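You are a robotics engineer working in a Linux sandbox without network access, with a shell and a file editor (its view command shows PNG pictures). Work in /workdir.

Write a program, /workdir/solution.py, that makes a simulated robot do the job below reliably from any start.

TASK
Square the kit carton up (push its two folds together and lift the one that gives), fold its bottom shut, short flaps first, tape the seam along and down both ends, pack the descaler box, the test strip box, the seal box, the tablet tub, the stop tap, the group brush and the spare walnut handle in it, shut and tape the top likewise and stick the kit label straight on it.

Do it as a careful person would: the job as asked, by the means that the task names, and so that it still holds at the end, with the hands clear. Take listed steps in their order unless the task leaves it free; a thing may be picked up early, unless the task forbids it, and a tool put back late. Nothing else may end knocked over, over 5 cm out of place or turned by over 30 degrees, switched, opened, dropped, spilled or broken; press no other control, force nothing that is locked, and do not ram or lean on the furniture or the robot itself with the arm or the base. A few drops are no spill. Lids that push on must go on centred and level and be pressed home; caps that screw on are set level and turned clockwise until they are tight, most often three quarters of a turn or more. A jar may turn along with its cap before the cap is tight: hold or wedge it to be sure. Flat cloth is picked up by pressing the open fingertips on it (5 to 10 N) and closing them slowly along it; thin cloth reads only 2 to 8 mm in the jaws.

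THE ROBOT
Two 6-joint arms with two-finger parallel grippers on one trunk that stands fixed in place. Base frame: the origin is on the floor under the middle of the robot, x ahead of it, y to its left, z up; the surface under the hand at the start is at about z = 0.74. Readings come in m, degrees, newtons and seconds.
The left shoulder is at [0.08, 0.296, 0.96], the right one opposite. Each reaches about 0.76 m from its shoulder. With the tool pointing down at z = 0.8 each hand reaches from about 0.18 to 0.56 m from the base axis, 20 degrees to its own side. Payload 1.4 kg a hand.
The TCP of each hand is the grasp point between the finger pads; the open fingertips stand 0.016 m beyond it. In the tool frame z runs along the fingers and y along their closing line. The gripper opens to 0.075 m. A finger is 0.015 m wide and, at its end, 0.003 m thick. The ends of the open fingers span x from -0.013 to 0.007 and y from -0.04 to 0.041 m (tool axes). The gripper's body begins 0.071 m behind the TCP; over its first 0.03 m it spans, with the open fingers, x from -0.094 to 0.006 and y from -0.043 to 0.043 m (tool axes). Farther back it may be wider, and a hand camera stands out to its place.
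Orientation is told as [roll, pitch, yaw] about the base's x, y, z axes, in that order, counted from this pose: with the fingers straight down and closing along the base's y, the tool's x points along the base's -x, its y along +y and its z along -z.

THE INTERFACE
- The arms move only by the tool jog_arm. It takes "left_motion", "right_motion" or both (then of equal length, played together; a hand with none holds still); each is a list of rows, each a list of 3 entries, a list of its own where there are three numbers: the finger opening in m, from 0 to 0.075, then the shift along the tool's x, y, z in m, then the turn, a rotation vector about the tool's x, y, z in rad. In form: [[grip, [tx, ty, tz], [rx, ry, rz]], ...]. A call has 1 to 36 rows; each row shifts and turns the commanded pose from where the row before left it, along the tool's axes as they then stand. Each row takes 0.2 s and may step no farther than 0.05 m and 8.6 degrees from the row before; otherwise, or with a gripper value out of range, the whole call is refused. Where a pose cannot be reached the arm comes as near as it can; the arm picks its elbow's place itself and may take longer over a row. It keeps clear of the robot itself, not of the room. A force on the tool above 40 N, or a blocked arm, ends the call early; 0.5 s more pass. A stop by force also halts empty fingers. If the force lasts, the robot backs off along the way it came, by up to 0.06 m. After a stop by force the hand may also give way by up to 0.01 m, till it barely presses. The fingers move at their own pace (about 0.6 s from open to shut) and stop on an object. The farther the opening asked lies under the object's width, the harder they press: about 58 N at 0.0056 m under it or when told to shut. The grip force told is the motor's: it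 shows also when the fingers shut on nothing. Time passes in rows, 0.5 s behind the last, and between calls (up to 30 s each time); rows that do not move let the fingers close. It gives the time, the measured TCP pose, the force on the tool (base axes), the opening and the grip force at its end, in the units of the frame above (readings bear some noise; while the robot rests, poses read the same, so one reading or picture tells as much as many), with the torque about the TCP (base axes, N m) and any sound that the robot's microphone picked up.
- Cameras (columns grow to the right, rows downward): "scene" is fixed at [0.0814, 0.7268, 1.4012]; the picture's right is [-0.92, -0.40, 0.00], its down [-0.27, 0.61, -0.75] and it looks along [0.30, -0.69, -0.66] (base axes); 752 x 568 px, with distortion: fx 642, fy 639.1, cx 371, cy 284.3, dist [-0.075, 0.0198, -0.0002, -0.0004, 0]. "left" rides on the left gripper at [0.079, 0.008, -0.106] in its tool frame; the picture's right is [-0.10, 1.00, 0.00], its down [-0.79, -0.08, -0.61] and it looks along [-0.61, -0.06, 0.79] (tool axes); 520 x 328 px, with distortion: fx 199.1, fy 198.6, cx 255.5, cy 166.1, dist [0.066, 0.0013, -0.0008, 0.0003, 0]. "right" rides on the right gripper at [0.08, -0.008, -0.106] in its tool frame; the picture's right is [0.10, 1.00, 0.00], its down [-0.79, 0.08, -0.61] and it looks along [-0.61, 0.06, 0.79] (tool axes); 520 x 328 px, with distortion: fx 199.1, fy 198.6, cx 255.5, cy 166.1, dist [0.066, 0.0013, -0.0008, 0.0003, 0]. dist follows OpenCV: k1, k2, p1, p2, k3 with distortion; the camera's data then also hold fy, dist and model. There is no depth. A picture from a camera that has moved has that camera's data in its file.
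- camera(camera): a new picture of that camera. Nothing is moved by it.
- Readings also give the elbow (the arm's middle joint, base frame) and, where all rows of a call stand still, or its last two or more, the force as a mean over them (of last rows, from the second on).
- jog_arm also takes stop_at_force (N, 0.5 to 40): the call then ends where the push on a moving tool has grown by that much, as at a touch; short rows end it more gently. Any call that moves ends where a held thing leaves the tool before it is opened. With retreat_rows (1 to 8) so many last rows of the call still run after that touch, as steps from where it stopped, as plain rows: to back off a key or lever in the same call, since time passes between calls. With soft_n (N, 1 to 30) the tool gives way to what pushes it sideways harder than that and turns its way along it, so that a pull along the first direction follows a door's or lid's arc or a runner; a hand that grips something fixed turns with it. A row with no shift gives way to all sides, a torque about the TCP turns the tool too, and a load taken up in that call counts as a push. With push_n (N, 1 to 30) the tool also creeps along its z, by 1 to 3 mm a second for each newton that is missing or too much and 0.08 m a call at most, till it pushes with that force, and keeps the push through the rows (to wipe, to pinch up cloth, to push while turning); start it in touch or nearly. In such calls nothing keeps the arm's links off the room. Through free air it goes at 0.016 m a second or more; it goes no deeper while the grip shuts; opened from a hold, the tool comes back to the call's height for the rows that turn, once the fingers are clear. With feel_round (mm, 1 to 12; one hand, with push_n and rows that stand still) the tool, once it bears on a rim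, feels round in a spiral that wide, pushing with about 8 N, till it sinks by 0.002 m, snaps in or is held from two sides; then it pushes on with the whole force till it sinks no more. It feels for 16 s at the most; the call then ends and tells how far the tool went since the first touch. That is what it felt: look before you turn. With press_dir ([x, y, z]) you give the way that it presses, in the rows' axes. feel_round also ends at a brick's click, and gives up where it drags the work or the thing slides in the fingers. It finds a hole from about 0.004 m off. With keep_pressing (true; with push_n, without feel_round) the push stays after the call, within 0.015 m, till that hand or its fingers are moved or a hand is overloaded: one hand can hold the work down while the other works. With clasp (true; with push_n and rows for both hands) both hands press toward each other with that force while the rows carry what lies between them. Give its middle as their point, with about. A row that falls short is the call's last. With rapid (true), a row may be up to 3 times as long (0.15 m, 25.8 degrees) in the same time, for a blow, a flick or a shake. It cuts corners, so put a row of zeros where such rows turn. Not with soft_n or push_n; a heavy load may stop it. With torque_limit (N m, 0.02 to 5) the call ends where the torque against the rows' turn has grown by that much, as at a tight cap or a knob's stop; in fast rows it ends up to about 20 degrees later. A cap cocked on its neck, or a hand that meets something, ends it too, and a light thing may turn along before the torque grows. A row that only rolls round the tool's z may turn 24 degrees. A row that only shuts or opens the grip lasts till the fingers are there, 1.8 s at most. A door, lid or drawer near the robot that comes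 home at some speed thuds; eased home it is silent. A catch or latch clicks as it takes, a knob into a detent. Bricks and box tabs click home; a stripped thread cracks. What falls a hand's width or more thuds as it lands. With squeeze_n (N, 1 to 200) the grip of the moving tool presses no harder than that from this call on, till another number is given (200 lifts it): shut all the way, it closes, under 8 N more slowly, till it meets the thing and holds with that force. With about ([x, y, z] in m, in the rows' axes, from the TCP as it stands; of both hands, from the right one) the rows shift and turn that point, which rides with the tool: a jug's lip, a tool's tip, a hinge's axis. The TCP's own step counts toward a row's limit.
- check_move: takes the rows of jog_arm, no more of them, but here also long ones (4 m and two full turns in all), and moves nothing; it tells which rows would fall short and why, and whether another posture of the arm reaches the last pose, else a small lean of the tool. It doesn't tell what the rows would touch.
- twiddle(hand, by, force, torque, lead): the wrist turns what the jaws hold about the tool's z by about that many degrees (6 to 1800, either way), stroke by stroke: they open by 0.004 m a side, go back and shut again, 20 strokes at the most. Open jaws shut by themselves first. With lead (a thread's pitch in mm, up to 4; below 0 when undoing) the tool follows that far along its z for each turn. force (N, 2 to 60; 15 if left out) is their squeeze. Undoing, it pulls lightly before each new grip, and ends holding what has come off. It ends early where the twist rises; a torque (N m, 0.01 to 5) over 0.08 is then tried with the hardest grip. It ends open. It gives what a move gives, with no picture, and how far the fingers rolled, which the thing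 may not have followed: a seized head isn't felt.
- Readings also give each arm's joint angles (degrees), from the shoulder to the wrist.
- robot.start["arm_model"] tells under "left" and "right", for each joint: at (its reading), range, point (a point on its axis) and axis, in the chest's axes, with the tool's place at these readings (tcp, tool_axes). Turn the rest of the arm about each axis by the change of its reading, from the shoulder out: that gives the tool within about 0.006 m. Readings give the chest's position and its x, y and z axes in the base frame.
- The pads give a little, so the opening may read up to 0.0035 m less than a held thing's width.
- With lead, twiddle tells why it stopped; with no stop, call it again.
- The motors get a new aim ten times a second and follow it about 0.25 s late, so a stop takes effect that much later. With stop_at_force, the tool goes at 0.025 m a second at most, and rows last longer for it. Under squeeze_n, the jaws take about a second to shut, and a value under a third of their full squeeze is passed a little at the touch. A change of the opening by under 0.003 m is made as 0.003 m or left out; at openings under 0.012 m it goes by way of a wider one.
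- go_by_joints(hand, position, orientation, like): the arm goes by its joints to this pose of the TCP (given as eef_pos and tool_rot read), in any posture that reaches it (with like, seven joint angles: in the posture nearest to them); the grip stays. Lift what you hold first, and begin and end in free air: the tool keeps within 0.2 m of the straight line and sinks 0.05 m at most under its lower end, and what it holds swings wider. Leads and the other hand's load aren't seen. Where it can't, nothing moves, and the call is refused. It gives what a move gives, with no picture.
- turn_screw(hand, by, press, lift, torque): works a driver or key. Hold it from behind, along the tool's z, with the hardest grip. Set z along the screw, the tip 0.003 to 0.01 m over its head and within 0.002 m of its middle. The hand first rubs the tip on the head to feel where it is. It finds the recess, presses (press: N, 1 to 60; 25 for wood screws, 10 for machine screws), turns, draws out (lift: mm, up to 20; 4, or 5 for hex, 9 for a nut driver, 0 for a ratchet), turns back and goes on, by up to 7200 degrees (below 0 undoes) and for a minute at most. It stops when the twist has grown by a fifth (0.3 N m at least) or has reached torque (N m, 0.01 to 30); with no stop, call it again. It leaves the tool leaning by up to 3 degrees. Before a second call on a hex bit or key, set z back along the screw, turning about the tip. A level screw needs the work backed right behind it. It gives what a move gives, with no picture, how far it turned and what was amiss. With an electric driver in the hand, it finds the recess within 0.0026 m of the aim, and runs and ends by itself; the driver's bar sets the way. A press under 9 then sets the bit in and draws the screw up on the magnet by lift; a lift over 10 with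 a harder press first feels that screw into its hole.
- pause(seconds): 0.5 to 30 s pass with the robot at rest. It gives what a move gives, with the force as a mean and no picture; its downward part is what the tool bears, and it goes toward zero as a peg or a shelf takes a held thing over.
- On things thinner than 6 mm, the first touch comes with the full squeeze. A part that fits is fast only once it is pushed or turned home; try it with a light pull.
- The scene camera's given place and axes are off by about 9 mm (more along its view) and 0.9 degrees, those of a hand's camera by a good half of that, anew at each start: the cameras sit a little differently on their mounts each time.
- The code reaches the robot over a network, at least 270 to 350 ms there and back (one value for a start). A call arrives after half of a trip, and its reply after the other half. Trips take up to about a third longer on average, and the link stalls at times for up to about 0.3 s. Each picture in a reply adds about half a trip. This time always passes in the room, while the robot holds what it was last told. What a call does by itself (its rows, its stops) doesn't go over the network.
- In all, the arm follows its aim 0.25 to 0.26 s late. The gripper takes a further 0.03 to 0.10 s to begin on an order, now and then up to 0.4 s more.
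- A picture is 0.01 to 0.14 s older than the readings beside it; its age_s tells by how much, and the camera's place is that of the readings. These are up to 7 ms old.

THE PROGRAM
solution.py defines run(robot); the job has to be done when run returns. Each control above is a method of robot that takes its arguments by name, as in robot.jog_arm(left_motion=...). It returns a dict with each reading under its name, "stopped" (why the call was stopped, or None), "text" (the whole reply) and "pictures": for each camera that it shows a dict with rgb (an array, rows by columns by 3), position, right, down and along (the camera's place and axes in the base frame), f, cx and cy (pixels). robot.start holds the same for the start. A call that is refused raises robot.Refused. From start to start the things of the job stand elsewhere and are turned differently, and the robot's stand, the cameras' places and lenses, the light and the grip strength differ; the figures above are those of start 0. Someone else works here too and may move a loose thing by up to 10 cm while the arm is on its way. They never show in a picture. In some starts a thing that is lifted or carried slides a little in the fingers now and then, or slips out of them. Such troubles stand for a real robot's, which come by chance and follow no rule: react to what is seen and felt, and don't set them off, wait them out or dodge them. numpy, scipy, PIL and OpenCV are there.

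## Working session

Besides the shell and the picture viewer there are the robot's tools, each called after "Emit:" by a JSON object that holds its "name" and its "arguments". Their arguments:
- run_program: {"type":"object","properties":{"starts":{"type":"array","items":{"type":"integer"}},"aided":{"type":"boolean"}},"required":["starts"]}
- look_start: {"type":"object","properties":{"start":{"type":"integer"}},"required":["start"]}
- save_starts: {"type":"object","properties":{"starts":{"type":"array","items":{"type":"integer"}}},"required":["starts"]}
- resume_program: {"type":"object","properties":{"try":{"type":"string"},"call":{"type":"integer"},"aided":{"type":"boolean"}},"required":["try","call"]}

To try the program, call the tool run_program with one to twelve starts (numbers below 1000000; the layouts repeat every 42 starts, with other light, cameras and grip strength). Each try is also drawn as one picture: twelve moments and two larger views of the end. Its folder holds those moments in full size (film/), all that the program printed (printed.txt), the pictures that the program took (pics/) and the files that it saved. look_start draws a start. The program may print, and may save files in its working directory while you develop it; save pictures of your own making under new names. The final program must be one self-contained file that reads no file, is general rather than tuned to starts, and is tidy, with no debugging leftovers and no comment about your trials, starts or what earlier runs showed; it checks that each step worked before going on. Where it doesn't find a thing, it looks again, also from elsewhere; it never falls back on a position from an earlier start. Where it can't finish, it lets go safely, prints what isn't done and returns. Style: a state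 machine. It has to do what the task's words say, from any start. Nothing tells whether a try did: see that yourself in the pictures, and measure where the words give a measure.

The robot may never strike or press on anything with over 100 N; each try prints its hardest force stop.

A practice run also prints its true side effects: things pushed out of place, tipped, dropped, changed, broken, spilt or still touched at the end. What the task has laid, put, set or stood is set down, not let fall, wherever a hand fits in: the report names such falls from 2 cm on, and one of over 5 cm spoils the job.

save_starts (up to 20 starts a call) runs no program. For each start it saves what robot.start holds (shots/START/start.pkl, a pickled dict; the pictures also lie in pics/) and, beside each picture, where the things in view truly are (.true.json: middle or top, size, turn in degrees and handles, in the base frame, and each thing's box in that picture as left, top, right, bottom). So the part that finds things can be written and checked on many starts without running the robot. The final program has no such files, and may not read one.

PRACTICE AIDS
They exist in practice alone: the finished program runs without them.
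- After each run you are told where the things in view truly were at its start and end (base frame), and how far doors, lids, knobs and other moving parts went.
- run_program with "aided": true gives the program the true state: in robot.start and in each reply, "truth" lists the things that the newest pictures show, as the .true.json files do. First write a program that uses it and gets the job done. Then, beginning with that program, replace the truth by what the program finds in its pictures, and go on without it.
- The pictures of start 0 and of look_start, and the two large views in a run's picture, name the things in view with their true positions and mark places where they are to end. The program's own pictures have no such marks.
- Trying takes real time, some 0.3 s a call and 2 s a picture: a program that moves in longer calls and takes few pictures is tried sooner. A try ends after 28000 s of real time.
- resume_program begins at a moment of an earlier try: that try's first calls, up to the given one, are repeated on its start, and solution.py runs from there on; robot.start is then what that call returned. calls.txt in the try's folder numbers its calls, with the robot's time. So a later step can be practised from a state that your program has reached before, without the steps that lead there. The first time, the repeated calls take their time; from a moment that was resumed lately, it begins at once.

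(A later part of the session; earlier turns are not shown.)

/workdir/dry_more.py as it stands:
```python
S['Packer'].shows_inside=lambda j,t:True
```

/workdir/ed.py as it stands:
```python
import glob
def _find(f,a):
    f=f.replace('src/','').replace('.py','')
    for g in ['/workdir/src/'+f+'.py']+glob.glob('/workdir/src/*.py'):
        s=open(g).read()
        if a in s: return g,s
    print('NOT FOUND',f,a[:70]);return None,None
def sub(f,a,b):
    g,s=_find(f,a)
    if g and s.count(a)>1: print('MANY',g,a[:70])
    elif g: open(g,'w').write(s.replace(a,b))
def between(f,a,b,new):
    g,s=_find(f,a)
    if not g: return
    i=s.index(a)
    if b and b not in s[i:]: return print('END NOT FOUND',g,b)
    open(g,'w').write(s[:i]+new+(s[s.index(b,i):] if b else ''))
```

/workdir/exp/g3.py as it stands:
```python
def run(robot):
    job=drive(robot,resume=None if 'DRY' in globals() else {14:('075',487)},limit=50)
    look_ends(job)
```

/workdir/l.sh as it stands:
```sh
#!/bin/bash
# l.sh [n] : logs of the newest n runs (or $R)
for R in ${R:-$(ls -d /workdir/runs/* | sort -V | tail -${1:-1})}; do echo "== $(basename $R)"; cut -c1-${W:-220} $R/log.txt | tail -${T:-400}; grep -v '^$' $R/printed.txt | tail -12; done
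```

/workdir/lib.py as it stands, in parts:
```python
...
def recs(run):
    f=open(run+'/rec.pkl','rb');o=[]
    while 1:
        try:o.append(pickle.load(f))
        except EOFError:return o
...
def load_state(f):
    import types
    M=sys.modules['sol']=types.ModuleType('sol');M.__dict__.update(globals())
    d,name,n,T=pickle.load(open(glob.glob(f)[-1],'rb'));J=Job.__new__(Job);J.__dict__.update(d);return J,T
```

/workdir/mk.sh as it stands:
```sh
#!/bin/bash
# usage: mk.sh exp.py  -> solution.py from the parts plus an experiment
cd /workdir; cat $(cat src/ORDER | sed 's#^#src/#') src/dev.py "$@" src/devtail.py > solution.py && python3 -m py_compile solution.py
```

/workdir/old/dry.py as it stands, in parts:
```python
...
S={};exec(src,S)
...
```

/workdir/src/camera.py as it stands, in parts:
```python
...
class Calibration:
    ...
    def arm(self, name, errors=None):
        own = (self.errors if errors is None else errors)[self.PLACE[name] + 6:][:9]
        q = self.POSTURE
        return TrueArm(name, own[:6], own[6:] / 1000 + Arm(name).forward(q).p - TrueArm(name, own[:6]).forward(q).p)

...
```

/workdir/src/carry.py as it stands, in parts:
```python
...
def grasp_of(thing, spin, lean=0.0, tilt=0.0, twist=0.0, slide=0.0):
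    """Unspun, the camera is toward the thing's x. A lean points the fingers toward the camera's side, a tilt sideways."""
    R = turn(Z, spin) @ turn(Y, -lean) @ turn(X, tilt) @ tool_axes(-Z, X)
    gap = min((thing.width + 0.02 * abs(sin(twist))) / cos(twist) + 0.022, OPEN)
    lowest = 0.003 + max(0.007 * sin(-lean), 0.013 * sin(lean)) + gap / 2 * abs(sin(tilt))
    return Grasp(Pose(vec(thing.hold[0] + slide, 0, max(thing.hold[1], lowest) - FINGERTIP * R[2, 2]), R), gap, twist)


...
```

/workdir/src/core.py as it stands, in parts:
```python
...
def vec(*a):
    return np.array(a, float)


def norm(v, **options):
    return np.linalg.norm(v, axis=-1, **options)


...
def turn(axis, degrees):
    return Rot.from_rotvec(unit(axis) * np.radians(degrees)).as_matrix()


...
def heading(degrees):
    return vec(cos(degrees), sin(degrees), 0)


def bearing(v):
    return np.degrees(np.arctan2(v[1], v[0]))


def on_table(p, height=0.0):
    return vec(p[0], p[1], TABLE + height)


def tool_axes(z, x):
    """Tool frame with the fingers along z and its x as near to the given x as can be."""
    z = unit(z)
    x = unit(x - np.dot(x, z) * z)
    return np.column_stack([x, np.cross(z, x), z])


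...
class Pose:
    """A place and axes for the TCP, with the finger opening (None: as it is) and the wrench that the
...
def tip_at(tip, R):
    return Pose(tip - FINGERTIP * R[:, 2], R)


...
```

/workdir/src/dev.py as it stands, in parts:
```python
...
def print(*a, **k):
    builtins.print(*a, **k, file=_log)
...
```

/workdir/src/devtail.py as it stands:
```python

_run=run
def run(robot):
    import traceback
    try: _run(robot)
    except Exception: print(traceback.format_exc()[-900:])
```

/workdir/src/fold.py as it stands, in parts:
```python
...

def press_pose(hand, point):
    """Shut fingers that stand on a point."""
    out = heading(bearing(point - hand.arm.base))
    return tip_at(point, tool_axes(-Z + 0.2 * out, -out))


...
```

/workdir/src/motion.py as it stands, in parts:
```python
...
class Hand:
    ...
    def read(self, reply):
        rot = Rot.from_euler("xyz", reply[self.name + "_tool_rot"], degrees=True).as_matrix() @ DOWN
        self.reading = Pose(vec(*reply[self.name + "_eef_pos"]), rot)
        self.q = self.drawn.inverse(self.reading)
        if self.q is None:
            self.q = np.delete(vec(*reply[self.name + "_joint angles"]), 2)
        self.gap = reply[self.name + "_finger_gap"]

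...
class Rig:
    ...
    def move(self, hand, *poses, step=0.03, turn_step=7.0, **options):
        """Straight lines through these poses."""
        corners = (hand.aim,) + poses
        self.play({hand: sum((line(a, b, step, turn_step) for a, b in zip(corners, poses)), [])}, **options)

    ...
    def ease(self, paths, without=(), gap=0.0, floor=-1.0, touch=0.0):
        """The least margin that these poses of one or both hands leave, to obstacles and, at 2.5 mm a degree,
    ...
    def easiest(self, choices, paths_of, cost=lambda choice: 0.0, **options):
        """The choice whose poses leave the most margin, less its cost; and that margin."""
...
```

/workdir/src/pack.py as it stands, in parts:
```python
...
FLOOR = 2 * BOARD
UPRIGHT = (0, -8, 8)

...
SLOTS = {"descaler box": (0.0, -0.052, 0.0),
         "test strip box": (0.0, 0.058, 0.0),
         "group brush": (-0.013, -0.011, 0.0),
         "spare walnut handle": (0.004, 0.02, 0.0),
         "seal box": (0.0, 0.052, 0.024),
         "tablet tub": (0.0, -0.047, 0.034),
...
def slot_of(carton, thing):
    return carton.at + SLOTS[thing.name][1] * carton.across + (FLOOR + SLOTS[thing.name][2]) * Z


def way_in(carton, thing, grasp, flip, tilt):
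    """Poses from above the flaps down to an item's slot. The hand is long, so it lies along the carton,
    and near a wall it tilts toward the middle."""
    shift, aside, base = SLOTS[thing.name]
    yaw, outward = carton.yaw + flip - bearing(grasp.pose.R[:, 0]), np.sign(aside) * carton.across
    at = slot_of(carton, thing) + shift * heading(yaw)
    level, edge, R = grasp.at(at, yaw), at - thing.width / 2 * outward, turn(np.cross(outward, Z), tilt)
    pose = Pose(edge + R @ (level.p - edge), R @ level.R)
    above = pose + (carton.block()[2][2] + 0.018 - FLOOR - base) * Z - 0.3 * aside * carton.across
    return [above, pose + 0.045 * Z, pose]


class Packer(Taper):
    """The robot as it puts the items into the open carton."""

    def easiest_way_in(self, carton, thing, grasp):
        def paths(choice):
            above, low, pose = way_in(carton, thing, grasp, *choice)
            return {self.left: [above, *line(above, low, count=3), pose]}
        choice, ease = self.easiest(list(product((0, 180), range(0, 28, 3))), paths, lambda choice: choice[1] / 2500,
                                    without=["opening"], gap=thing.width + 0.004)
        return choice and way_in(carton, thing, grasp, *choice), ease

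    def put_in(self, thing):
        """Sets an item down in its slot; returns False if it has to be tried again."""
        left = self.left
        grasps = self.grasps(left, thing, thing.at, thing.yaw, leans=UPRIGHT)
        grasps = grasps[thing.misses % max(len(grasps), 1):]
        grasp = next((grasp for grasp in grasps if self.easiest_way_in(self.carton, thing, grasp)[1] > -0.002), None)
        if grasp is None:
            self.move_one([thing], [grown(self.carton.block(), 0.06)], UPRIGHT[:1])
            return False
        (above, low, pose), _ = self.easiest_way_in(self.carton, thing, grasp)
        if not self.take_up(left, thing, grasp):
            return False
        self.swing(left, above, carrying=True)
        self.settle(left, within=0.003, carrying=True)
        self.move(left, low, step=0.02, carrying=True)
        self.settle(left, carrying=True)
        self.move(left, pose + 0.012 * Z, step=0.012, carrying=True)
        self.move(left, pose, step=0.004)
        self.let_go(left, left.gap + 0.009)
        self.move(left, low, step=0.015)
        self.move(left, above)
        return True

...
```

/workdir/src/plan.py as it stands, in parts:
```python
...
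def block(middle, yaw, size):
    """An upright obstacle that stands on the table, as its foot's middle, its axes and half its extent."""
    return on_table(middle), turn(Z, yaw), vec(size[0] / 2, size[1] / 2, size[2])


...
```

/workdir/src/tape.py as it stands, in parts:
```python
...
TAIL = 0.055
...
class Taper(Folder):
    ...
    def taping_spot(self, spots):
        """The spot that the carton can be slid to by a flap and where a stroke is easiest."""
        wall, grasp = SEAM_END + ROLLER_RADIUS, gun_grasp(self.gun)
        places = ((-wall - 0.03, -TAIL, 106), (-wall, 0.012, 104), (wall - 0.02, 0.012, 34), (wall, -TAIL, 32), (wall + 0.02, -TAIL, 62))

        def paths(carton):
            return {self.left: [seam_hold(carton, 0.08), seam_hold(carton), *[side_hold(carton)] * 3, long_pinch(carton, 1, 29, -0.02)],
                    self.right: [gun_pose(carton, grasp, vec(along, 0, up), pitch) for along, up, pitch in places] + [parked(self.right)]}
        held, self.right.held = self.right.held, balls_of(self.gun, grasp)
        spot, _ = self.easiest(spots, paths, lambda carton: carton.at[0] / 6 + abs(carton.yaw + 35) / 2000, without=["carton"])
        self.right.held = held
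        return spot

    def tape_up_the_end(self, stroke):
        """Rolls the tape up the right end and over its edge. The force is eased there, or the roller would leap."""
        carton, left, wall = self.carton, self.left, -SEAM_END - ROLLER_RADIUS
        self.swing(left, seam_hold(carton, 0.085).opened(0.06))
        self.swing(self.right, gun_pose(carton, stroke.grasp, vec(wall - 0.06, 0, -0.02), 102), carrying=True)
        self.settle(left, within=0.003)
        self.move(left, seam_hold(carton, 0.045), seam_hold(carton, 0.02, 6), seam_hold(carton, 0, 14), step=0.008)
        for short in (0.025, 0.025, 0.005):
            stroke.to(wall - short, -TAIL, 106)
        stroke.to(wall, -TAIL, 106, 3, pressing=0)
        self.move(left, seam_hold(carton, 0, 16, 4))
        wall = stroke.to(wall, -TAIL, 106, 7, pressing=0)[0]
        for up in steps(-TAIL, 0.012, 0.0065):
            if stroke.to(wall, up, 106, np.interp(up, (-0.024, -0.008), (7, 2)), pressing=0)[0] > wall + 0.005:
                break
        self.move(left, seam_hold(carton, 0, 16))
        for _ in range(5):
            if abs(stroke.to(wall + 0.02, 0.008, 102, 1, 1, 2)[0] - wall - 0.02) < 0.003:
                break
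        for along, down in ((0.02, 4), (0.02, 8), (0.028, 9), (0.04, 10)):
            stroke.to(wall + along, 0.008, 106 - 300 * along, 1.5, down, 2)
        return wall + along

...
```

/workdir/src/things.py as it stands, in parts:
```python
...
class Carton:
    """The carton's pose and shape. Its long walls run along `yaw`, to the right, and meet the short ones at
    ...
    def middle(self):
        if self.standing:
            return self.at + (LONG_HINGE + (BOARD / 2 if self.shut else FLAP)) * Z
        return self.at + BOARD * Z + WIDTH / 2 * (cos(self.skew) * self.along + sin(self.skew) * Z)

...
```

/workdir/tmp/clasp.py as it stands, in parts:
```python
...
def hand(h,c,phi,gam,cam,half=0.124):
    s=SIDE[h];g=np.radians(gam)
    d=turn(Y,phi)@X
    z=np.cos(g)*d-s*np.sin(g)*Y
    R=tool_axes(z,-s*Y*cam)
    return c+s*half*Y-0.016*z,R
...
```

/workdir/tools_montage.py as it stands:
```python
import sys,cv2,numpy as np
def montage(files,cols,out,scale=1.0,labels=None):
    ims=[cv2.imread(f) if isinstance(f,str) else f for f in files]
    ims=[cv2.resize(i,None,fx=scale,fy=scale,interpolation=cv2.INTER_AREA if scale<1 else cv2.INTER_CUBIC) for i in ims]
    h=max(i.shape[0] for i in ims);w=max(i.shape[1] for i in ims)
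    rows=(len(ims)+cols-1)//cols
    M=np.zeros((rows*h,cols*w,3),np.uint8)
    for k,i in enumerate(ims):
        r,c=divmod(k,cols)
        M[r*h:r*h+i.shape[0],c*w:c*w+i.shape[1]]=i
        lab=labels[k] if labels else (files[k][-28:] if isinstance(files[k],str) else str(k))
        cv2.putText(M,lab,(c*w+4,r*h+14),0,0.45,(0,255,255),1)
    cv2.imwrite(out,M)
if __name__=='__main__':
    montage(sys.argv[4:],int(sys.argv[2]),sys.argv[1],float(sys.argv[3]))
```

```bash
cd /workdir && cat >> dry_more.py <<'E'
S['STIFFNESS']*=1e4
S['Folder'].break_open=lambda j:True
E
cat > d.sh <<'E'
#!/bin/bash
# d.sh START [from-state]: short dry-run log
cd /workdir; python3 dry.py $1 v | sed -n "1p;/ ${2:-survey}\$/,\$p" | grep -E "^==|!!|took|Error|File|Trouble|calls" | cut -c1-${W:-130} | awk '/^==/{printf "%s:%s ",$2,$4;next}{print}'; echo
E
chmod +x d.sh; time ./d.sh 14 take_gun
```

```text
14 810 calls 2895 rows 85 pics
231:take_gun 242 took True r z[ 0.1  0.  -1. ] tw0 gap22
242:tape_seam !! reach 243 right 25 26 -50.0 [ 0.706 -0.11   1.109] None
!! reach 245 right 0 4 -50.0 [ 0.701 -0.108  1.098] None
!! reach 313 left 3 4 -4.0 [0.5   0.117 0.991] [ 8. 54. 33. 92. 58. 64.]
315:lay_gun 327:turn_over !! reach 328 right 10 11 -50.0 [0.582 0.027 0.981] None
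!! reach 329 right 0 6 -50.0 [0.582 0.027 0.975] None
!! reach 330 right 0 5 -50.0 [0.582 0.027 0.946] None
!! reach 331 right 0 5 -50.0 [ 0.579 -0.016  0.946] None
!! reach 332 right 0 5 -50.0 [ 0.564 -0.057  0.946] None
!! reach 333 right 0 5 -50.0 [ 0.538 -0.091  0.946] None
!! reach 334 right 0 2 -50.0 [ 0.532 -0.096  0.946] None
!! reach 335 right 0 4 -50.0 [ 0.532 -0.096  0.956] None
339:turn_over 349:turn_over 359:turn_over 359:pack 370 took True l z[ 0.  0. -1.] tw0 gap48
375:pack 385 took True l z[ 0.  0. -1.] tw0 gap48
390:pack 400 took True l z[ 0.  0. -1.] tw0 gap48
405:pack 415 took True l z[ 0.  0. -1.] tw0 gap48
420:pack 430 took True l z[ 0.  0. -1.] tw0 gap48
435:pack 445 took True l z[ 0.  0. -1.] tw0 gap48
450:pack 460 took True l z[ 0.  0. -1.] tw0 gap48
465:pack 475 took True l z[ 0.  0. -1.] tw0 gap48
480:pack 490 took True l z[ 0.  0. -1.] tw0 gap48
495:pack 505 took True l z[ 0.  0. -1.] tw0 gap48
510:pack 520 took True l z[ 0.  0. -1.] tw0 gap48
525:pack 535 took True l z[ 0.  0. -1.] tw0 gap48
540:pack 550 took True l z[ 0.  0. -1.] tw0 gap48
555:pack 565 took True l z[ 0.  0. -1.] tw0 gap48
570:pack 580 took True l z[ 0.  0. -1.] tw0 gap48
585:pack 595 took True l z[ 0.  0. -1.] tw0 gap48
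600:pack 610 took True l z[ 0.  0. -1.] tw0 gap48
615:pack 625 took True l z[ 0.  0. -1.] tw0 gap48
630:pack 640 took True l z[ 0.  0. -1.] tw0 gap48
645:pack 655 took True l z[ 0.  0. -1.] tw0 gap48
660:pack 670 took True l z[ 0.  0. -1.] tw0 gap48
675:pack 685 took True l z[ 0.  0. -1.] tw0 gap48
690:pack 700 took True l z[ 0.  0. -1.] tw0 gap48
705:pack 715 took True l z[ 0.  0. -1.] tw0 gap48
720:pack 730 took True l z[ 0.  0. -1.] tw0 gap48
735:pack 745 took True l z[ 0.  0. -1.] tw0 gap48
750:pack 760 took True l z[ 0.  0. -1.] tw0 gap48
765:pack 775 took True l z[ 0.  0. -1.] tw0 gap48
780:pack 790 took True l z[ 0.  0. -1.] tw0 gap48
795:pack 805 took True l z[ 0.  0. -1.] tw0 gap48
810:pack 820 took True l z[ 0.  0. -1.] tw0 gap48
825:pack 835 took True l z[ 0.  0. -1.] tw0 gap48
840:pack 850 took True l z[ 0.  0. -1.] tw0 gap48
855:pack 865 took True l z[ 0.  0. -1.] tw0 gap48

real	1m23.780s
user	1m22.280s
sys	0m0.234s
```

```bash
cd /workdir && python3 - <<'E'
from ed import *
sub('fold','''def press_pose(hand, point):
    """Shut fingers that stand on a point."""
    out = heading(bearing(point - hand.arm.base))
    return tip_at(point, tool_axes(-Z + 0.2 * out, -out))''','''def press_pose(hand, point):
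    """Shut fingers that stand on a point. The farther and higher it is, the more they lean."""
    reach = point - hand.arm.base
    out = heading(bearing(reach))
    return tip_at(point, tool_axes(-Z + np.interp(norm(reach[:2]) + 0.6 * reach[2], (0.36, 0.52), (0.2, 0.6)) * out, -out))''')
sub('tape','vec(wall - 0.06, 0, -0.02), 102)','vec(wall - 0.04, 0, -0.04), 106)')
sub('tape','(-wall - 0.03, -TAIL, 106)','(-wall - 0.04, -0.04, 106)')
E
cat > tmp/t2.py <<'E'
exec(open('/workdir/lib.py').read())
J,T=load_state('/workdir/runs/075_start14/state_487*');L=J.left
for x,y,yaw in((.38,0,-90),(.42,0,-60),(.44,0,-35)):
  J.carton=c=Carton(on_table((x,y)),yaw,90.,True,shut=True);print(x,yaw)
  for t in J.items:
    o=[]
    for lean in UPRIGHT:
        g=grasp_of(t,0,lean);P,e=J.easiest_way_in(c,t,g)
        o.append((round(e*1000),round(np.degrees(np.arcsin(P[2].R[:,2]@c.across))),[round(L.arm.reach(p)) for p in P],[round(1000*J.ease({L:[p]},['opening'],t.width+.004)) for p in P]))
    print(t.name[:8],*o)
E
python3 tmp/t2.py
```

```text
0.38 -90
descaler (-17, -3, [-6, 32, 40], [-15, -17, -17]) (-10, -9, [-4, 34, 42], [-10, -9, -9]) (-15, -18, [-5, -6, -6], [-12, -15, -15])
test str (-1, 18, [17, 48, 55], [40, -1, -1]) (-4, 15, [24, 54, 62], [40, -4, -4]) (-15, 12, [-6, -4, -4], [-14, -11, -15])
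seal box (9, 27, [28, 54, 62], [40, 9, 9]) (-4, 15, [23, 49, 57], [40, -4, -4]) (-7, 18, [2, 32, 40], [5, -2, -7])
tablet t (-18, 0, [-2, 28, 37], [-5, -18, -18]) (-10, -6, [0, 30, 39], [0, -10, -10]) (-14, -18, [-5, -5, -5], [-11, -14, -14])
stop tap (11, 12, [9, 32, 40], [23, 12, 11]) (-4, 3, [6, 30, 38], [15, 4, -4]) (8, 18, [5, 29, 37], [13, 8, 8])
group br (-10, 0, [-4, 33, 40], [-10, 14, -7]) (-1, 0, [9, 42, 50], [22, -1, -1]) (-15, -9, [-5, -5, -5], [-13, -14, -15])
spare wa (-5, 6, [0, 36, 43], [1, 15, -5]) (0, 3, [9, 42, 49], [22, 0, 0]) (-15, 3, [-6, -6, -6], [-15, -14, -14])
0.42 -60
descaler (-77, -27, [-29, -31, -31], [-72, -77, -77]) (-21, 0, [-5, 38, 46], [-13, -21, -21]) (-83, -27, [-31, -33, -33], [-78, -83, -83])
test str (-84, 0, [-34, -31, -31], [-84, -79, -79]) (-4, 15, [7, 43, 48], [18, -4, -4]) (-81, 0, [-32, -30, -30], [-81, -76, -76])
seal box (-85, 0, [-34, -32, -32], [-85, -80, -80]) (-4, 15, [5, 38, 46], [13, -4, -4]) (-82, 0, [-33, -31, -31], [-82, -78, -78])
tablet t (-75, -27, [-28, -30, -30], [-71, -75, -75]) (-100, -9, [-38, -40, -40], [-96, -100, -100]) (-81, -27, [-31, -32, -32], [-76, -81, -81])
stop tap (-87, 0, [-35, -33, -33], [-87, -83, -83]) (-4, 12, [5, 33, 41], [12, 13, -4]) (-84, 0, [-34, -32, -32], [-84, -80, -80])
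group br (-66, -27, [-26, -27, -27], [-66, -66, -66]) (-86, -12, [-34, -34, -34], [-85, -86, -86]) (-71, -27, [-28, -29, -29], [-70, -71, -71])
spare wa (-91, 0, [-37, -36, -36], [-91, -89, -89]) (0, 12, [4, 42, 49], [11, 0, 0]) (-89, 0, [-35, -35, -35], [-89, -87, -87])
0.44 -35
descaler (-125, 0, [-50, -50, 3], [-125, -125, -21]) (-125, 0, [-50, 28, 33], [-125, -21, -21]) (-125, 0, [-50, -50, -50], [-125, -125, -125])
test str (-125, 0, [-50, 7, 15], [-125, -23, -23]) (-125, 0, [-50, 34, 38], [-125, -23, -23]) (-125, 0, [-50, -50, -50], [-125, -125, -125])
seal box (-125, 0, [-50, -5, 11], [-125, -22, -22]) (-125, 0, [-50, 29, 36], [-125, -22, -22]) (-125, 0, [-50, -50, -50], [-125, -125, -125])
tablet t (-125, 0, [-50, -50, -50], [-125, -125, -125]) (-125, 0, [-50, 22, 30], [-125, -18, -18]) (-125, 0, [-50, -50, -50], [-125, -125, -125])
stop tap (-125, 0, [-50, -50, 6], [-125, -125, -9]) (-125, 0, [-50, 24, 33], [-125, 0, -9]) (-125, 0, [-50, -50, -50], [-125, -125, -125])
group br (-125, 0, [-50, -2, 9], [-125, -4, -18]) (-125, 0, [-50, 31, 35], [-125, -1, -1]) (-125, 0, [-50, -50, -50], [-125, -125, -125])
spare wa (-125, 0, [-50, 0, 10], [-125, 0, -18]) (-125, 0, [-50, 32, 36], [-125, 0, 0]) (-125, 0, [-50, -50, -50], [-125, -125, -125])
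```

```bash
cd /workdir && python3 - <<'E'
from ed import *
between('pack','def way_in(','class Packer','''def way_in(carton, thing, grasp, flip, tilt, shoulder):
    """Poses from above the flaps down to an item's slot. The hand is long, so it lies along the carton, and near
    a wall it tilts toward the middle. High up it leans away from the shoulder, to spare the wrist."""
    shift, aside, base = SLOTS[thing.name]
    yaw, outward = carton.yaw + flip - bearing(grasp.pose.R[:, 0]), np.sign(aside) * carton.across
    at = slot_of(carton, thing) + shift * heading(yaw)
    level, edge, depth = grasp.at(at, yaw), at - thing.width / 2 * outward, carton.block()[2][2] - FLOOR - base

    def turned(axis, degrees):
        return Pose(edge + turn(axis, degrees) @ (level.p - edge), turn(axis, degrees) @ level.R)
    pose, half = (turned(np.cross(outward, Z), share * tilt) for share in (1, 0.4))
    above = turned(np.cross(at - shoulder, Z), 9) + (depth + 0.024) * Z - 0.6 * aside * carton.across
    return [above, half + (depth - 0.06) * Z - 0.4 * aside * carton.across, pose + 0.04 * Z, pose]


''')
between('pack','    def easiest_way_in(','    def put_in','''    def easiest_way_in(self, carton, thing, grasp):
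        way = lambda choice: way_in(carton, thing, grasp, *choice, self.left.arm.base)
        choice, ease = self.easiest(list(product((0, 180), range(0, 28, 3))), lambda choice: {self.left: way(choice)},
                                    lambda choice: choice[1] / 2500, without=["opening"], gap=thing.width + 0.004)
        return way(choice), ease

''')
sub('pack','UPRIGHT = (0, -8, 8)','UPRIGHT = (-4, 1, -9)')
sub('pack','(above, low, pose), _ =','(above, midway, low, pose), _ =')
sub('pack','self.move(left, low, step=0.02, carrying=True)','self.move(left, midway, low, step=0.02, carrying=True)')
sub('pack','self.move(left, above)','self.move(left, midway, above)')
sub('pack','[1] > -0.002)','[1] > -0.004)')
E
sed -i 's/((.38,0,-90),(.42,0,-60),(.44,0,-35))/((.38,0,-90),(.42,0,-90),(.39,.04,-70),(.41,.04,-55))/; s/for lean in UPRIGHT:/for lean,spin in ((-4,0),(-4,180),(-9,0)):/; s/grasp_of(t,0,lean)/grasp_of(t,spin,lean)/; s/\[round(L.arm.reach(p)) for p in P\],//' tmp/t2.py; python3 tmp/t2.py
```

```text
0.38 -90
descaler (-2, -15, [40, 9, -2, -2]) (-2, -15, [40, 9, -2, -2]) (-5, -12, [40, 8, -5, -5])
test str (2, 21, [38, 12, 2, 2]) (2, 21, [38, 12, 2, 2]) (-5, 15, [40, 10, -5, -5])
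seal box (3, 21, [36, 9, 3, 3]) (3, 21, [36, 9, 3, 3]) (-5, 15, [40, 6, -4, -5])
tablet t (3, -18, [40, 13, 6, 3]) (3, -18, [40, 13, 6, 3]) (-6, -9, [40, 8, -6, -6])
stop tap (3, 6, [40, 21, 7, 3]) (3, 6, [40, 21, 7, 3]) (-5, 3, [40, 20, 3, -5])
group br (6, 0, [40, 40, 6, 6]) (0, 0, [40, 40, 0, 0]) (-2, 0, [40, 40, -2, -2])
spare wa (7, 6, [40, 31, 7, 7]) (-1, 3, [40, 30, -1, -1]) (-1, 3, [40, 30, -1, -1])
0.42 -90
descaler (-2, -15, [35, 9, -2, -2]) (-2, -15, [35, 9, -2, -2]) (-5, -12, [40, 8, -5, -5])
test str (2, 21, [16, 12, 2, 2]) (2, 21, [16, 12, 2, 2]) (-5, 15, [37, 10, -5, -5])
seal box (3, 21, [13, 9, 3, 3]) (3, 21, [13, 9, 3, 3]) (-5, 15, [35, 6, -4, -5])
tablet t (2, -15, [34, 11, 2, 2]) (2, -15, [34, 11, 2, 2]) (-6, -9, [40, 8, -6, -6])
stop tap (3, 6, [20, 21, 7, 3]) (3, 6, [20, 21, 7, 3]) (-5, 3, [40, 20, 3, -5])
group br (6, 0, [35, 39, 6, 6]) (0, 0, [36, 40, 0, 0]) (-2, 0, [40, 40, -2, -2])
spare wa (7, 6, [23, 31, 7, 7]) (-2, 3, [29, 30, -1, -2]) (-1, 3, [40, 30, -1, -1])
0.39 -70
descaler (2, -18, [40, 11, 2, 2]) (2, -18, [40, 11, 2, 2]) (-5, -12, [40, 8, -5, -5])
test str (2, 21, [40, 12, 2, 2]) (2, 21, [40, 12, 2, 2]) (-5, 15, [40, 10, -5, -5])
seal box (3, 21, [40, 9, 3, 3]) (3, 21, [40, 9, 3, 3]) (-5, 15, [40, 6, -4, -5])
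tablet t (3, -18, [40, 13, 6, 3]) (3, -18, [40, 13, 6, 3]) (-6, -9, [40, 8, -6, -6])
stop tap (3, 6, [40, 21, 7, 3]) (3, 6, [40, 21, 7, 3]) (-5, 3, [40, 20, 3, -5])
group br (0, 0, [40, 40, 6, 0]) (0, 0, [40, 40, 0, 0]) (-2, 0, [40, 40, -2, -2])
spare wa (1, 3, [40, 30, 7, 1]) (-1, 0, [40, 29, -1, -1]) (-1, 0, [40, 29, -1, -1])
0.41 -55
descaler (2, -18, [40, 11, 2, 2]) (2, -18, [40, 11, 2, 2]) (-5, -12, [40, 8, -5, -5])
test str (-1, 18, [40, 11, -1, -1]) (-1, 18, [40, 11, -1, -1]) (-5, 15, [40, 10, -5, -5])
seal box (3, 21, [40, 9, 3, 3]) (3, 21, [40, 9, 3, 3]) (-5, 15, [40, 6, -4, -5])
tablet t (3, -18, [40, 13, 6, 3]) (3, -18, [40, 13, 6, 3]) (-6, -9, [40, 8, -6, -6])
stop tap (3, 6, [40, 21, 7, 3]) (3, 6, [40, 21, 7, 3]) (-5, 3, [40, 20, 3, -5])
group br (-3, 0, [40, 40, 6, -3]) (0, 0, [40, 40, 0, 0]) (-2, 0, [40, 40, -2, -2])
spare wa (-3, 0, [40, 29, 7, -3]) (-1, 0, [40, 29, -1, -1]) (-1, 0, [40, 29, -1, -1])
```

```bash
cd /workdir && python3 - <<'E'
from ed import *
sub('pack','without=["opening"], gap=thing.width + 0.004)','without=["opening"], gap=thing.width + 0.004, touch=0.007)')
sub('pack','[1] > -0.004)','[1] > 0.004)')
E
./mk.sh exp/g3.py; time ./d.sh 14 take_gun | head -50
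```

```text
14 653 calls 3154 rows 79 pics
231:take_gun 242 took True r z[ 0.1  0.  -1. ] tw0 gap22
242:tape_seam !! reach 313 left 3 4 -50.0 [0.498 0.075 0.991] None
315:lay_gun 327:turn_over 338:turn_over 348:turn_over 358:turn_over 358:pack 369 took True l z[-0.1  0.  -1. ] tw0 gap48
379:pack 389 took True l z[ 0.  0. -1.] tw0 gap34
402:pack 412 took True l z[-0.  0. -1.] tw0 gap13
422:pack 432 took True l z[-0.5  0.  -0.9] tw0 gap30
437:pack 447 took True l z[-0.1  0.  -1. ] tw0 gap30
457:pack 467 took True l z[ 0.  0. -1.] tw0 gap50
480:pack 490 took True l z[ 0.  0. -1.] tw0 gap52
500:pack 510 took True l z[ 0.3 -0.  -1. ] tw0 gap22
515:pack 525 took True l z[-0.  0. -1.] tw0 gap22
538:pack 538:fold_short_flaps 562:fold_long_flaps 604:take_gun 615 took True r z[ 0.1  0.  -1. ] tw0 gap22
615:tape_seam 688:lay_gun 
real	0m51.923s
user	0m51.646s
sys	0m0.181s
```

Emit:
{"name": "resume_program", "arguments": {"try": "075_start14", "call": 66, "aided": true}}

```text
start 14: the program ran to its end; ended at 144 s after 21 calls; force stops 0; side effects: none; picture: runs/076_start14/film.png
truly, at the start (base frame, m): kit carton middle [0.415, -0.025, 0.742], turned -90.0 degrees; descaler box middle [0.626, 0.173, 0.757], turned 66.0 degrees; kit carton inside top [0.37, -0.025, 0.828], turned -90.0 degrees; test strip box middle [0.344, 0.323, 0.751], turned -66.0 degrees; seal box middle [0.538, 0.19, 0.753], turned -97.0 degrees; tablet tub middle [0.43, 0.33, 0.759], turned 130.0 degrees; stop tap middle [0.59, 0.268, 0.758], turned 49.0 degrees; group brush middle [0.644, 0.07, 0.755], turned -170.0 degrees; spare walnut handle middle [0.637, -0.099, 0.754], turned 162.0 degrees; kit label middle [0.645, -0.25, 0.815], turned -90.0 degrees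; kit carton back bottom flap middle [0.321, -0.195, 0.752], turned to 0.0 degrees (shut 90.0, open 0.0); kit carton front bottom flap middle [0.321, -0.025, 0.742], turned to 0.0 degrees (shut 90.0, open 0.0); kit carton left bottom flap middle [0.325, 0.01, 0.749], turned to 0.0 degrees (shut 90.0, open 0.0); kit carton right bottom flap middle [0.325, -0.23, 0.745], turned to -0.0 degrees (shut 90.0, open 0.0); kit carton back wall middle [0.415, -0.195, 0.752], turned to 178.0 degrees (shut 90.0, open 0.0); kit carton left wall middle [0.415, 0.01, 0.749], turned to 2.0 degrees (shut 90.0, open 0.0)
truly, at the end (base frame, m): kit carton middle [0.415, -0.025, 0.742], turned -90.0 degrees; descaler box middle [0.626, 0.173, 0.757], turned 66.0 degrees; kit carton inside top [0.37, -0.025, 0.828], turned -90.0 degrees; test strip box middle [0.344, 0.323, 0.751], turned -66.0 degrees; seal box middle [0.538, 0.19, 0.753], turned -97.0 degrees; tablet tub middle [0.43, 0.33, 0.759], turned 130.0 degrees; stop tap middle [0.59, 0.268, 0.758], turned 49.0 degrees; group brush middle [0.644, 0.07, 0.755], turned -170.0 degrees; spare walnut handle middle [0.637, -0.099, 0.754], turned 162.0 degrees; kit label middle [0.645, -0.25, 0.815], turned -90.0 degrees; kit carton back bottom flap middle [0.321, -0.195, 0.752], turned to 0.0 degrees (shut 90.0, open 0.0); kit carton back wall middle [0.415, -0.195, 0.752], turned to 178.0 degrees (shut 90.0, open 0.0); kit carton right bottom flap middle [0.325, -0.23, 0.745], turned to -0.0 degrees (shut 90.0, open 0.0); kit carton right wall middle [0.415, -0.23, 0.745], turned to 2.0 degrees (shut 90.0, open 0.0); kit carton back top flap middle [0.509, -0.195, 0.752], turned to 0.0 degrees (shut 90.0, open 0.0); kit carton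 right top flap middle [0.505, -0.23, 0.745], turned to -0.0 degrees (shut 90.0, open 0.0)
truly, parts that move: kit carton back bottom flap turns from 90 (shut) to 0 (open) degrees: 0 at the start, 0 to 0 on the way, 0 at the end; kit carton front bottom flap turns from 90 (shut) to 0 (open) degrees: 0 at the start, 0 to 0 on the way, 0 at the end; kit carton left bottom flap turns from 90 (shut) to 0 (open) degrees: 0 at the start, 0 to 0 on the way, 0 at the end; kit carton right bottom flap turns from 90 (shut) to 0 (open) degrees: -0 at the start, -0 to -0 on the way, -0 at the end; kit carton back wall turns from 90 (shut) to 0 (open) degrees: 178 at the start, 178 to 178 on the way, 178 at the end; kit carton left wall turns from 90 (shut) to 0 (open) degrees: 2 at the start, 2 to 2 on the way, 2 at the end; kit carton right wall turns from 90 (shut) to 0 (open) degrees: 2 at the start, 2 to 2 on the way, 2 at the end; kit carton right top flap turns from 90 (shut) to 0 (open) degrees: -0 at the start, -0 to -0 on the way, -0 at the end
```

Emit:
{"name": "resume_program", "arguments": {"try": "075_start14", "call": 487, "aided": true}}

```text
start 14: the program ran to its end; ended at 1454 s after 278 calls; force stops 0; side effects: none; picture: runs/077_start14/film.png
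truly, at the start (base frame, m): kit carton middle [0.415, -0.025, 0.742], turned -90.0 degrees; descaler box middle [0.626, 0.173, 0.757], turned 66.0 degrees; kit carton inside top [0.37, -0.025, 0.828], turned -90.0 degrees; test strip box middle [0.344, 0.323, 0.751], turned -66.0 degrees; seal box middle [0.538, 0.19, 0.753], turned -97.0 degrees; tablet tub middle [0.43, 0.33, 0.759], turned 130.0 degrees; stop tap middle [0.59, 0.268, 0.758], turned 49.0 degrees; group brush middle [0.644, 0.07, 0.755], turned -170.0 degrees; spare walnut handle middle [0.637, -0.099, 0.754], turned 162.0 degrees; kit label middle [0.645, -0.25, 0.815], turned -90.0 degrees; kit carton back bottom flap middle [0.321, -0.195, 0.752], turned to 0.0 degrees (shut 90.0, open 0.0); kit carton front bottom flap middle [0.321, -0.025, 0.742], turned to 0.0 degrees (shut 90.0, open 0.0); kit carton left bottom flap middle [0.325, 0.01, 0.749], turned to 0.0 degrees (shut 90.0, open 0.0); kit carton right bottom flap middle [0.325, -0.23, 0.745], turned to -0.0 degrees (shut 90.0, open 0.0); kit carton back wall middle [0.415, -0.195, 0.752], turned to 178.0 degrees (shut 90.0, open 0.0); kit carton left wall middle [0.415, 0.01, 0.749], turned to 2.0 degrees (shut 90.0, open 0.0)
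truly, at the end (base frame, m): kit carton middle [0.448, 0.012, 0.792], turned -49.0 degrees; descaler box middle [0.343, -0.079, 0.764], turned 131.0 degrees; kit carton inside top [0.382, -0.045, 0.748], turned -49.0 degrees; test strip box middle [0.425, -0.005, 0.756], turned 131.0 degrees; seal box middle [0.447, -0.03, 0.779], turned -48.0 degrees; tablet tub middle [0.351, -0.07, 0.801], turned -98.0 degrees; stop tap middle [0.408, 0.009, 0.787], turned -48.0 degrees; group brush middle [0.388, -0.06, 0.762], turned 132.0 degrees; spare walnut handle middle [0.4, -0.033, 0.76], turned -49.0 degrees; kit label middle [0.645, -0.25, 0.815], turned -90.0 degrees; kit carton back top flap middle [0.317, -0.104, 0.886], turned to -1.4 degrees (shut 90.0, open 0.0); kit carton left top flap middle [0.327, 0.02, 0.814], turned to 124.9 degrees (shut 90.0, open 0.0); kit carton left wall middle [0.303, 0.046, 0.792], turned to 89.1 degrees (shut 90.0, open 0.0); kit carton back wall middle [0.318, -0.104, 0.792], turned to 90.9 degrees (shut 90.0, open 0.0); kit carton front top flap middle [0.448, 0.013, 0.886], turned to -1.4 degrees (shut 90.0, open 0.0); kit carton right top flap middle [0.443, -0.116, 0.808], turned to 136.0 degrees (shut 90.0, open 0.0)
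truly, parts that move: kit carton back bottom flap turns from 90 (shut) to 0 (open) degrees: 0 at the start, 0 to 90.3 on the way, 90.1 at the end; kit carton front bottom flap turns from 90 (shut) to 0 (open) degrees: 0 at the start, 0 to 90.3 on the way, 90.1 at the end; kit carton left bottom flap turns from 90 (shut) to 0 (open) degrees: 0 at the start, 0 to 90 on the way, 89.8 at the end; kit carton right bottom flap turns from 90 (shut) to 0 (open) degrees: -0 at the start, -0 to 90 on the way, 89.8 at the end; kit carton back wall turns from 90 (shut) to 0 (open) degrees: 178 at the start, 90.9 to 178 on the way, 90.9 at the end; kit carton left wall turns from 90 (shut) to 0 (open) degrees: 2 at the start, 2 to 89.1 on the way, 89.1 at the end; kit carton left top flap turns from 90 (shut) to 0 (open) degrees: 1.3 at the start, -0.2 to 138.1 on the way, 124.9 at the end; kit carton right wall turns from 90 (shut) to 0 (open) degrees: 89.1 at the start, 89.1 to 89.1 on the way, 89.1 at the end
```

```bash
cd /workdir; W=150 ./l.sh | grep -v "^[0-9]* \["
```

```text
== 077_start14
== 487 905s lay_gun
495 set [ 0.44 -0.56] -1,3,0 rip snap
501 SEE q0.85 n3 [  0.458  -0.007 -33.5    90.   ] f90 err [0 1 1] max 4 C[0.411, -0.081, 0.876] y-32 t90 th=89 bb=90 fb=90 lb=90 rb=90 
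== 501 936s turn_over
510 956s slide  C[0.385, -0.033, 0.876] y-76 t90 th=89 bb=90 fb=90 lb=90 rb=90 
516 SEE q0.89 n3 [  0.468  -0.015 -76.5    90.   ] f90 err [-2 -2  1] max 3 C[0.385, -0.033, 0.876] y-76 t90 th=89 bb=90 fb=90 lb=90 rb=90 
== 516 962s turn_over
522 977s slide  C[0.387, -0.01, 0.876] y-85 t90 th=89 bb=90 fb=90 lb=90 rb=90 
528 SEE q0.91 n3 [  0.471  -0.006 -85.89   90.   ] f90 err [-2 -2  1] max 5 C[0.387, -0.01, 0.876] y-85 t90 th=89 bb=90 fb=90 lb=90 rb=90 
== 528 983s turn_over
535 1008s roll  C[0.337, 0.002, 0.915] y-89 t180 th=89 lb=90 rb=90 
541 SEE q0.85 n3 [  0.335   0.    -89.25   90.   ] f0 err [-2 -1  1] max 3 C[0.337, 0.002, 0.915] y-89 t180 th=89 lb=90 rb=90 
== 541 1023s turn_over
549 1052s roll  C[0.426, 0.004, 0.792] y-89 t90 th=89 lb=90 rb=90 
555 SEE q0.91 n3 [  0.339   0.001 -88.89   90.   ] f0 err [-1  0  1] max 2 C[0.426, 0.004, 0.792] y-89 t90 th=89 
== 555 1064s turn_over
== 555 1064s pack
559 conf scaler box True q0.53 -2,0,-0
567 took True l z[-0.1  0.  -1. ] tw0 gap47
577 1108s let go | l [ 0.299 -0.001  0.789] off[ 1 -1  3] 1d g47  C[0.427, 0.004, 0.792] y-89 t90 th=89 bb=90 fb=90 lb=90 rb=90 
582 inside descaler box True 0.43 ('-1 -44 16', 0, 0, [0.747, 0.781]) 
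== 582 1114s pack
585 conf  strip box True q0.73 1,1,0
592 took True l z[-0.1  0.  -1. ] tw0 gap34
602 1152s let go | l [0.39  0.002 0.776] off[1 0 3] 0d g34  C[0.427, 0.004, 0.792] y-89 t90 th=89 bb=90 fb=90 lb=90 rb=90 
607 inside test strip box True 0.37 ('-4 59 9', 0, 3, [0.744, 0.77]) 
== 607 1159s pack
610 conf roup brush True q0.81 3,1,-1
617 took True l z[-0.1  0.  -1. ] tw0 gap18
623 1192s let go | l [ 0.333 -0.006  0.771] off[ 5 -4  4] 2d g18  C[0.426, 0.004, 0.792] y-89 t90 th=89 bb=90 fb=90 lb=90 rb=90 
628 inside group brush True 0.22 ('13 -3 14', 0, 0, [0.747, 0.777]) 
== 628 1199s pack
631 conf nut handle True q0.89 0,-2,0
638 took True l z[-0.  0. -1.] tw0 gap31
646 1234s let go | l [0.357 0.007 0.783] off[ 0  1 13] 0d g31  C[0.426, 0.004, 0.792] y-89 t90 th=89 bb=90 fb=90 lb=90 rb=90 
651 inside spare walnut handle True 0.38 ('0 21 12', 0, 2, [0.744, 0.776]) 
== 651 1240s pack
654 conf seal box True q0.84 -0,0,-0
662 took True l z[ 0.  0. -1.] tw0 gap49
672 1278s let go | l [0.377 0.001 0.808] off[ 0 -1  3] 0d g49  C[0.426, 0.004, 0.792] y-89 t90 th=89 bb=90 fb=90 lb=90 rb=90 
677 inside seal box True 0.89 ('1 51 36', -1, 9, [0.766, 0.802]) 
== 677 1285s pack
680 conf tablet tub True q0.90 0,1,0
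687 took True l z[ 0.  0. -1.] tw0 gap51
697 1323s let go | l [0.302 0.003 0.821] off[-2  2 -2] 0d g51  C[0.426, 0.004, 0.792] y-89 t90 th=89 bb=90 fb=90 lb=90 rb=90 
702 inside tablet tub True 0.64 ('-3 -40 53', -49, 0, [0.781, 0.82]) 
== 702 1330s pack
705 conf stop tap True q0.69 1,0,2
713 took True l z[-0.  0. -1.] tw39 gap24
723 1372s let go | l [0.376 0.002 0.823] off[-1  0  1] 0d g24  C[0.426, 0.004, 0.792] y-89 t90 th=89 bb=90 fb=90 lb=90 rb=90 
728 inside stop tap True 0.23 ('-13 44 69', -1, 8, [0.796, 0.837]) 
== 728 1379s pack
== 728 1379s fold_short_flaps
739 1404s steer  C[0.457, 0.017, 0.792] y-50 t90 th=89 lb=90 
745 SEE q0.88 n3 [  0.391  -0.039 -50.36   90.   ] f0 err [0 1 1] max 2 C[0.457, 0.017, 0.792] y-50 t90 th=89 rb=90 
753 1437s fold_short  C[0.448, 0.012, 0.792] y-49 t90 th=89 lt=125 rb=90 rt=136 
765 SEE q0.77 n6 [  0.391  -0.039 -50.36   90.   ] f0 err [9 8 1] max 14 C[0.448, 0.012, 0.792] y-49 t90 th=89 lt=125 rt=136 
Traceback (most recent call last):
  File "solution.py", line 2189, in run
    try: _run(robot)
         ~~~~^^^^^^^
  File "solution.py", line 2183, in run
    job=drive(robot,resume=None if 'DRY' in globals() else {14:('075',487)},limit=50)
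  File "solution.py", line 2142, in drive
    was=state.__name__;state=state()
                             ~~~~~^^
  File "solution.py", line 1983, in fold_short_flaps
    self.see_carton(replace(self.carton, folds=(0.0, 88.0, 0.0, 88.0)))
    ~~~~~~~~~~~~~~~^^^^^^^^^^^^^^^^^^^^^^^^^^^^^^^^^^^^^^^^^^^^^^^^^^^^
  File "solution.py", line 2109, in _dsee
    try: return _see(self,*e,**free)
                ~~~~^^^^^^^^^^^^^^^^
  File "solution.py", line 1183, in see_carton
    raise Trouble("the carton does not look as it should")
sol.Trouble: the carton does not look as it should
```

```bash
cd /workdir && ls runs/077_start14/pics | grep png | tail -14 | tr '\n' ' '; python3 - <<'E'
import glob,subprocess
P=sorted(glob.glob('/workdir/runs/077_start14/pics/*.png'))
L=[p for p in P if 'left' in p];R=[p for p in P if 'right' in p]
subprocess.run(['python3','tools_montage.py','tmp/e.png','2','1.0',L[-4],L[-3],L[-2],R[-2]])
E
python3 - <<'E'
exec(open('/workdir/lib.py').read())
for r in recs('/workdir/runs/077_start14'):
    if r['n'] in(728,739,745,750,751,752,753,759):
        T={t['name']:t for t in r['truth']};c=T.get('kit carton inside')
        if c:
            A=np.array([heading(c['yaw']),heading(c['yaw']+90),Z]);print(r['n'],[(n[:5],tuple((A@(vec(*t['centre'])-c['top'])*1000).round().astype(int).tolist()),t['tilt']) for n,t in T.items() if n in SLOTS],[(n[11:15],t['now']) for n,t in T.items() if 'top flap' in n])
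E
```

```text
742_left.png 745_left.png 768_left.png 771_left.png 794_left.png 810_left.png 811_right.png 812_scene.png 824_left.png 825_right.png 826_scene.png 830_left.png 831_right.png 832_scene.png 728 [('desca', (0, -52, 16), 0), ('test ', (-3, 58, 8), 3), ('seal ', (2, 51, 36), 8), ('table', (-2, -40, 53), 0), ('stop ', (-12, 44, 69), 8), ('group', (15, -5, 14), 0), ('spare', (1, 21, 12), 2)] [('fron', -1.5), ('back', 1.3), ('left', 1.2), ('righ', -0.0)]
759 [('desca', (0, -52, 16), 0), ('seal ', (31, 59, 31), 3), ('table', (-1, -40, 53), 0), ('stop ', (-24, 55, 39), 3), ('group', (15, -5, 14), 0), ('spare', (3, 21, 12), 2)] [('fron', -1.4), ('back', -1.4), ('left', 124.9), ('righ', 136.0)]
```

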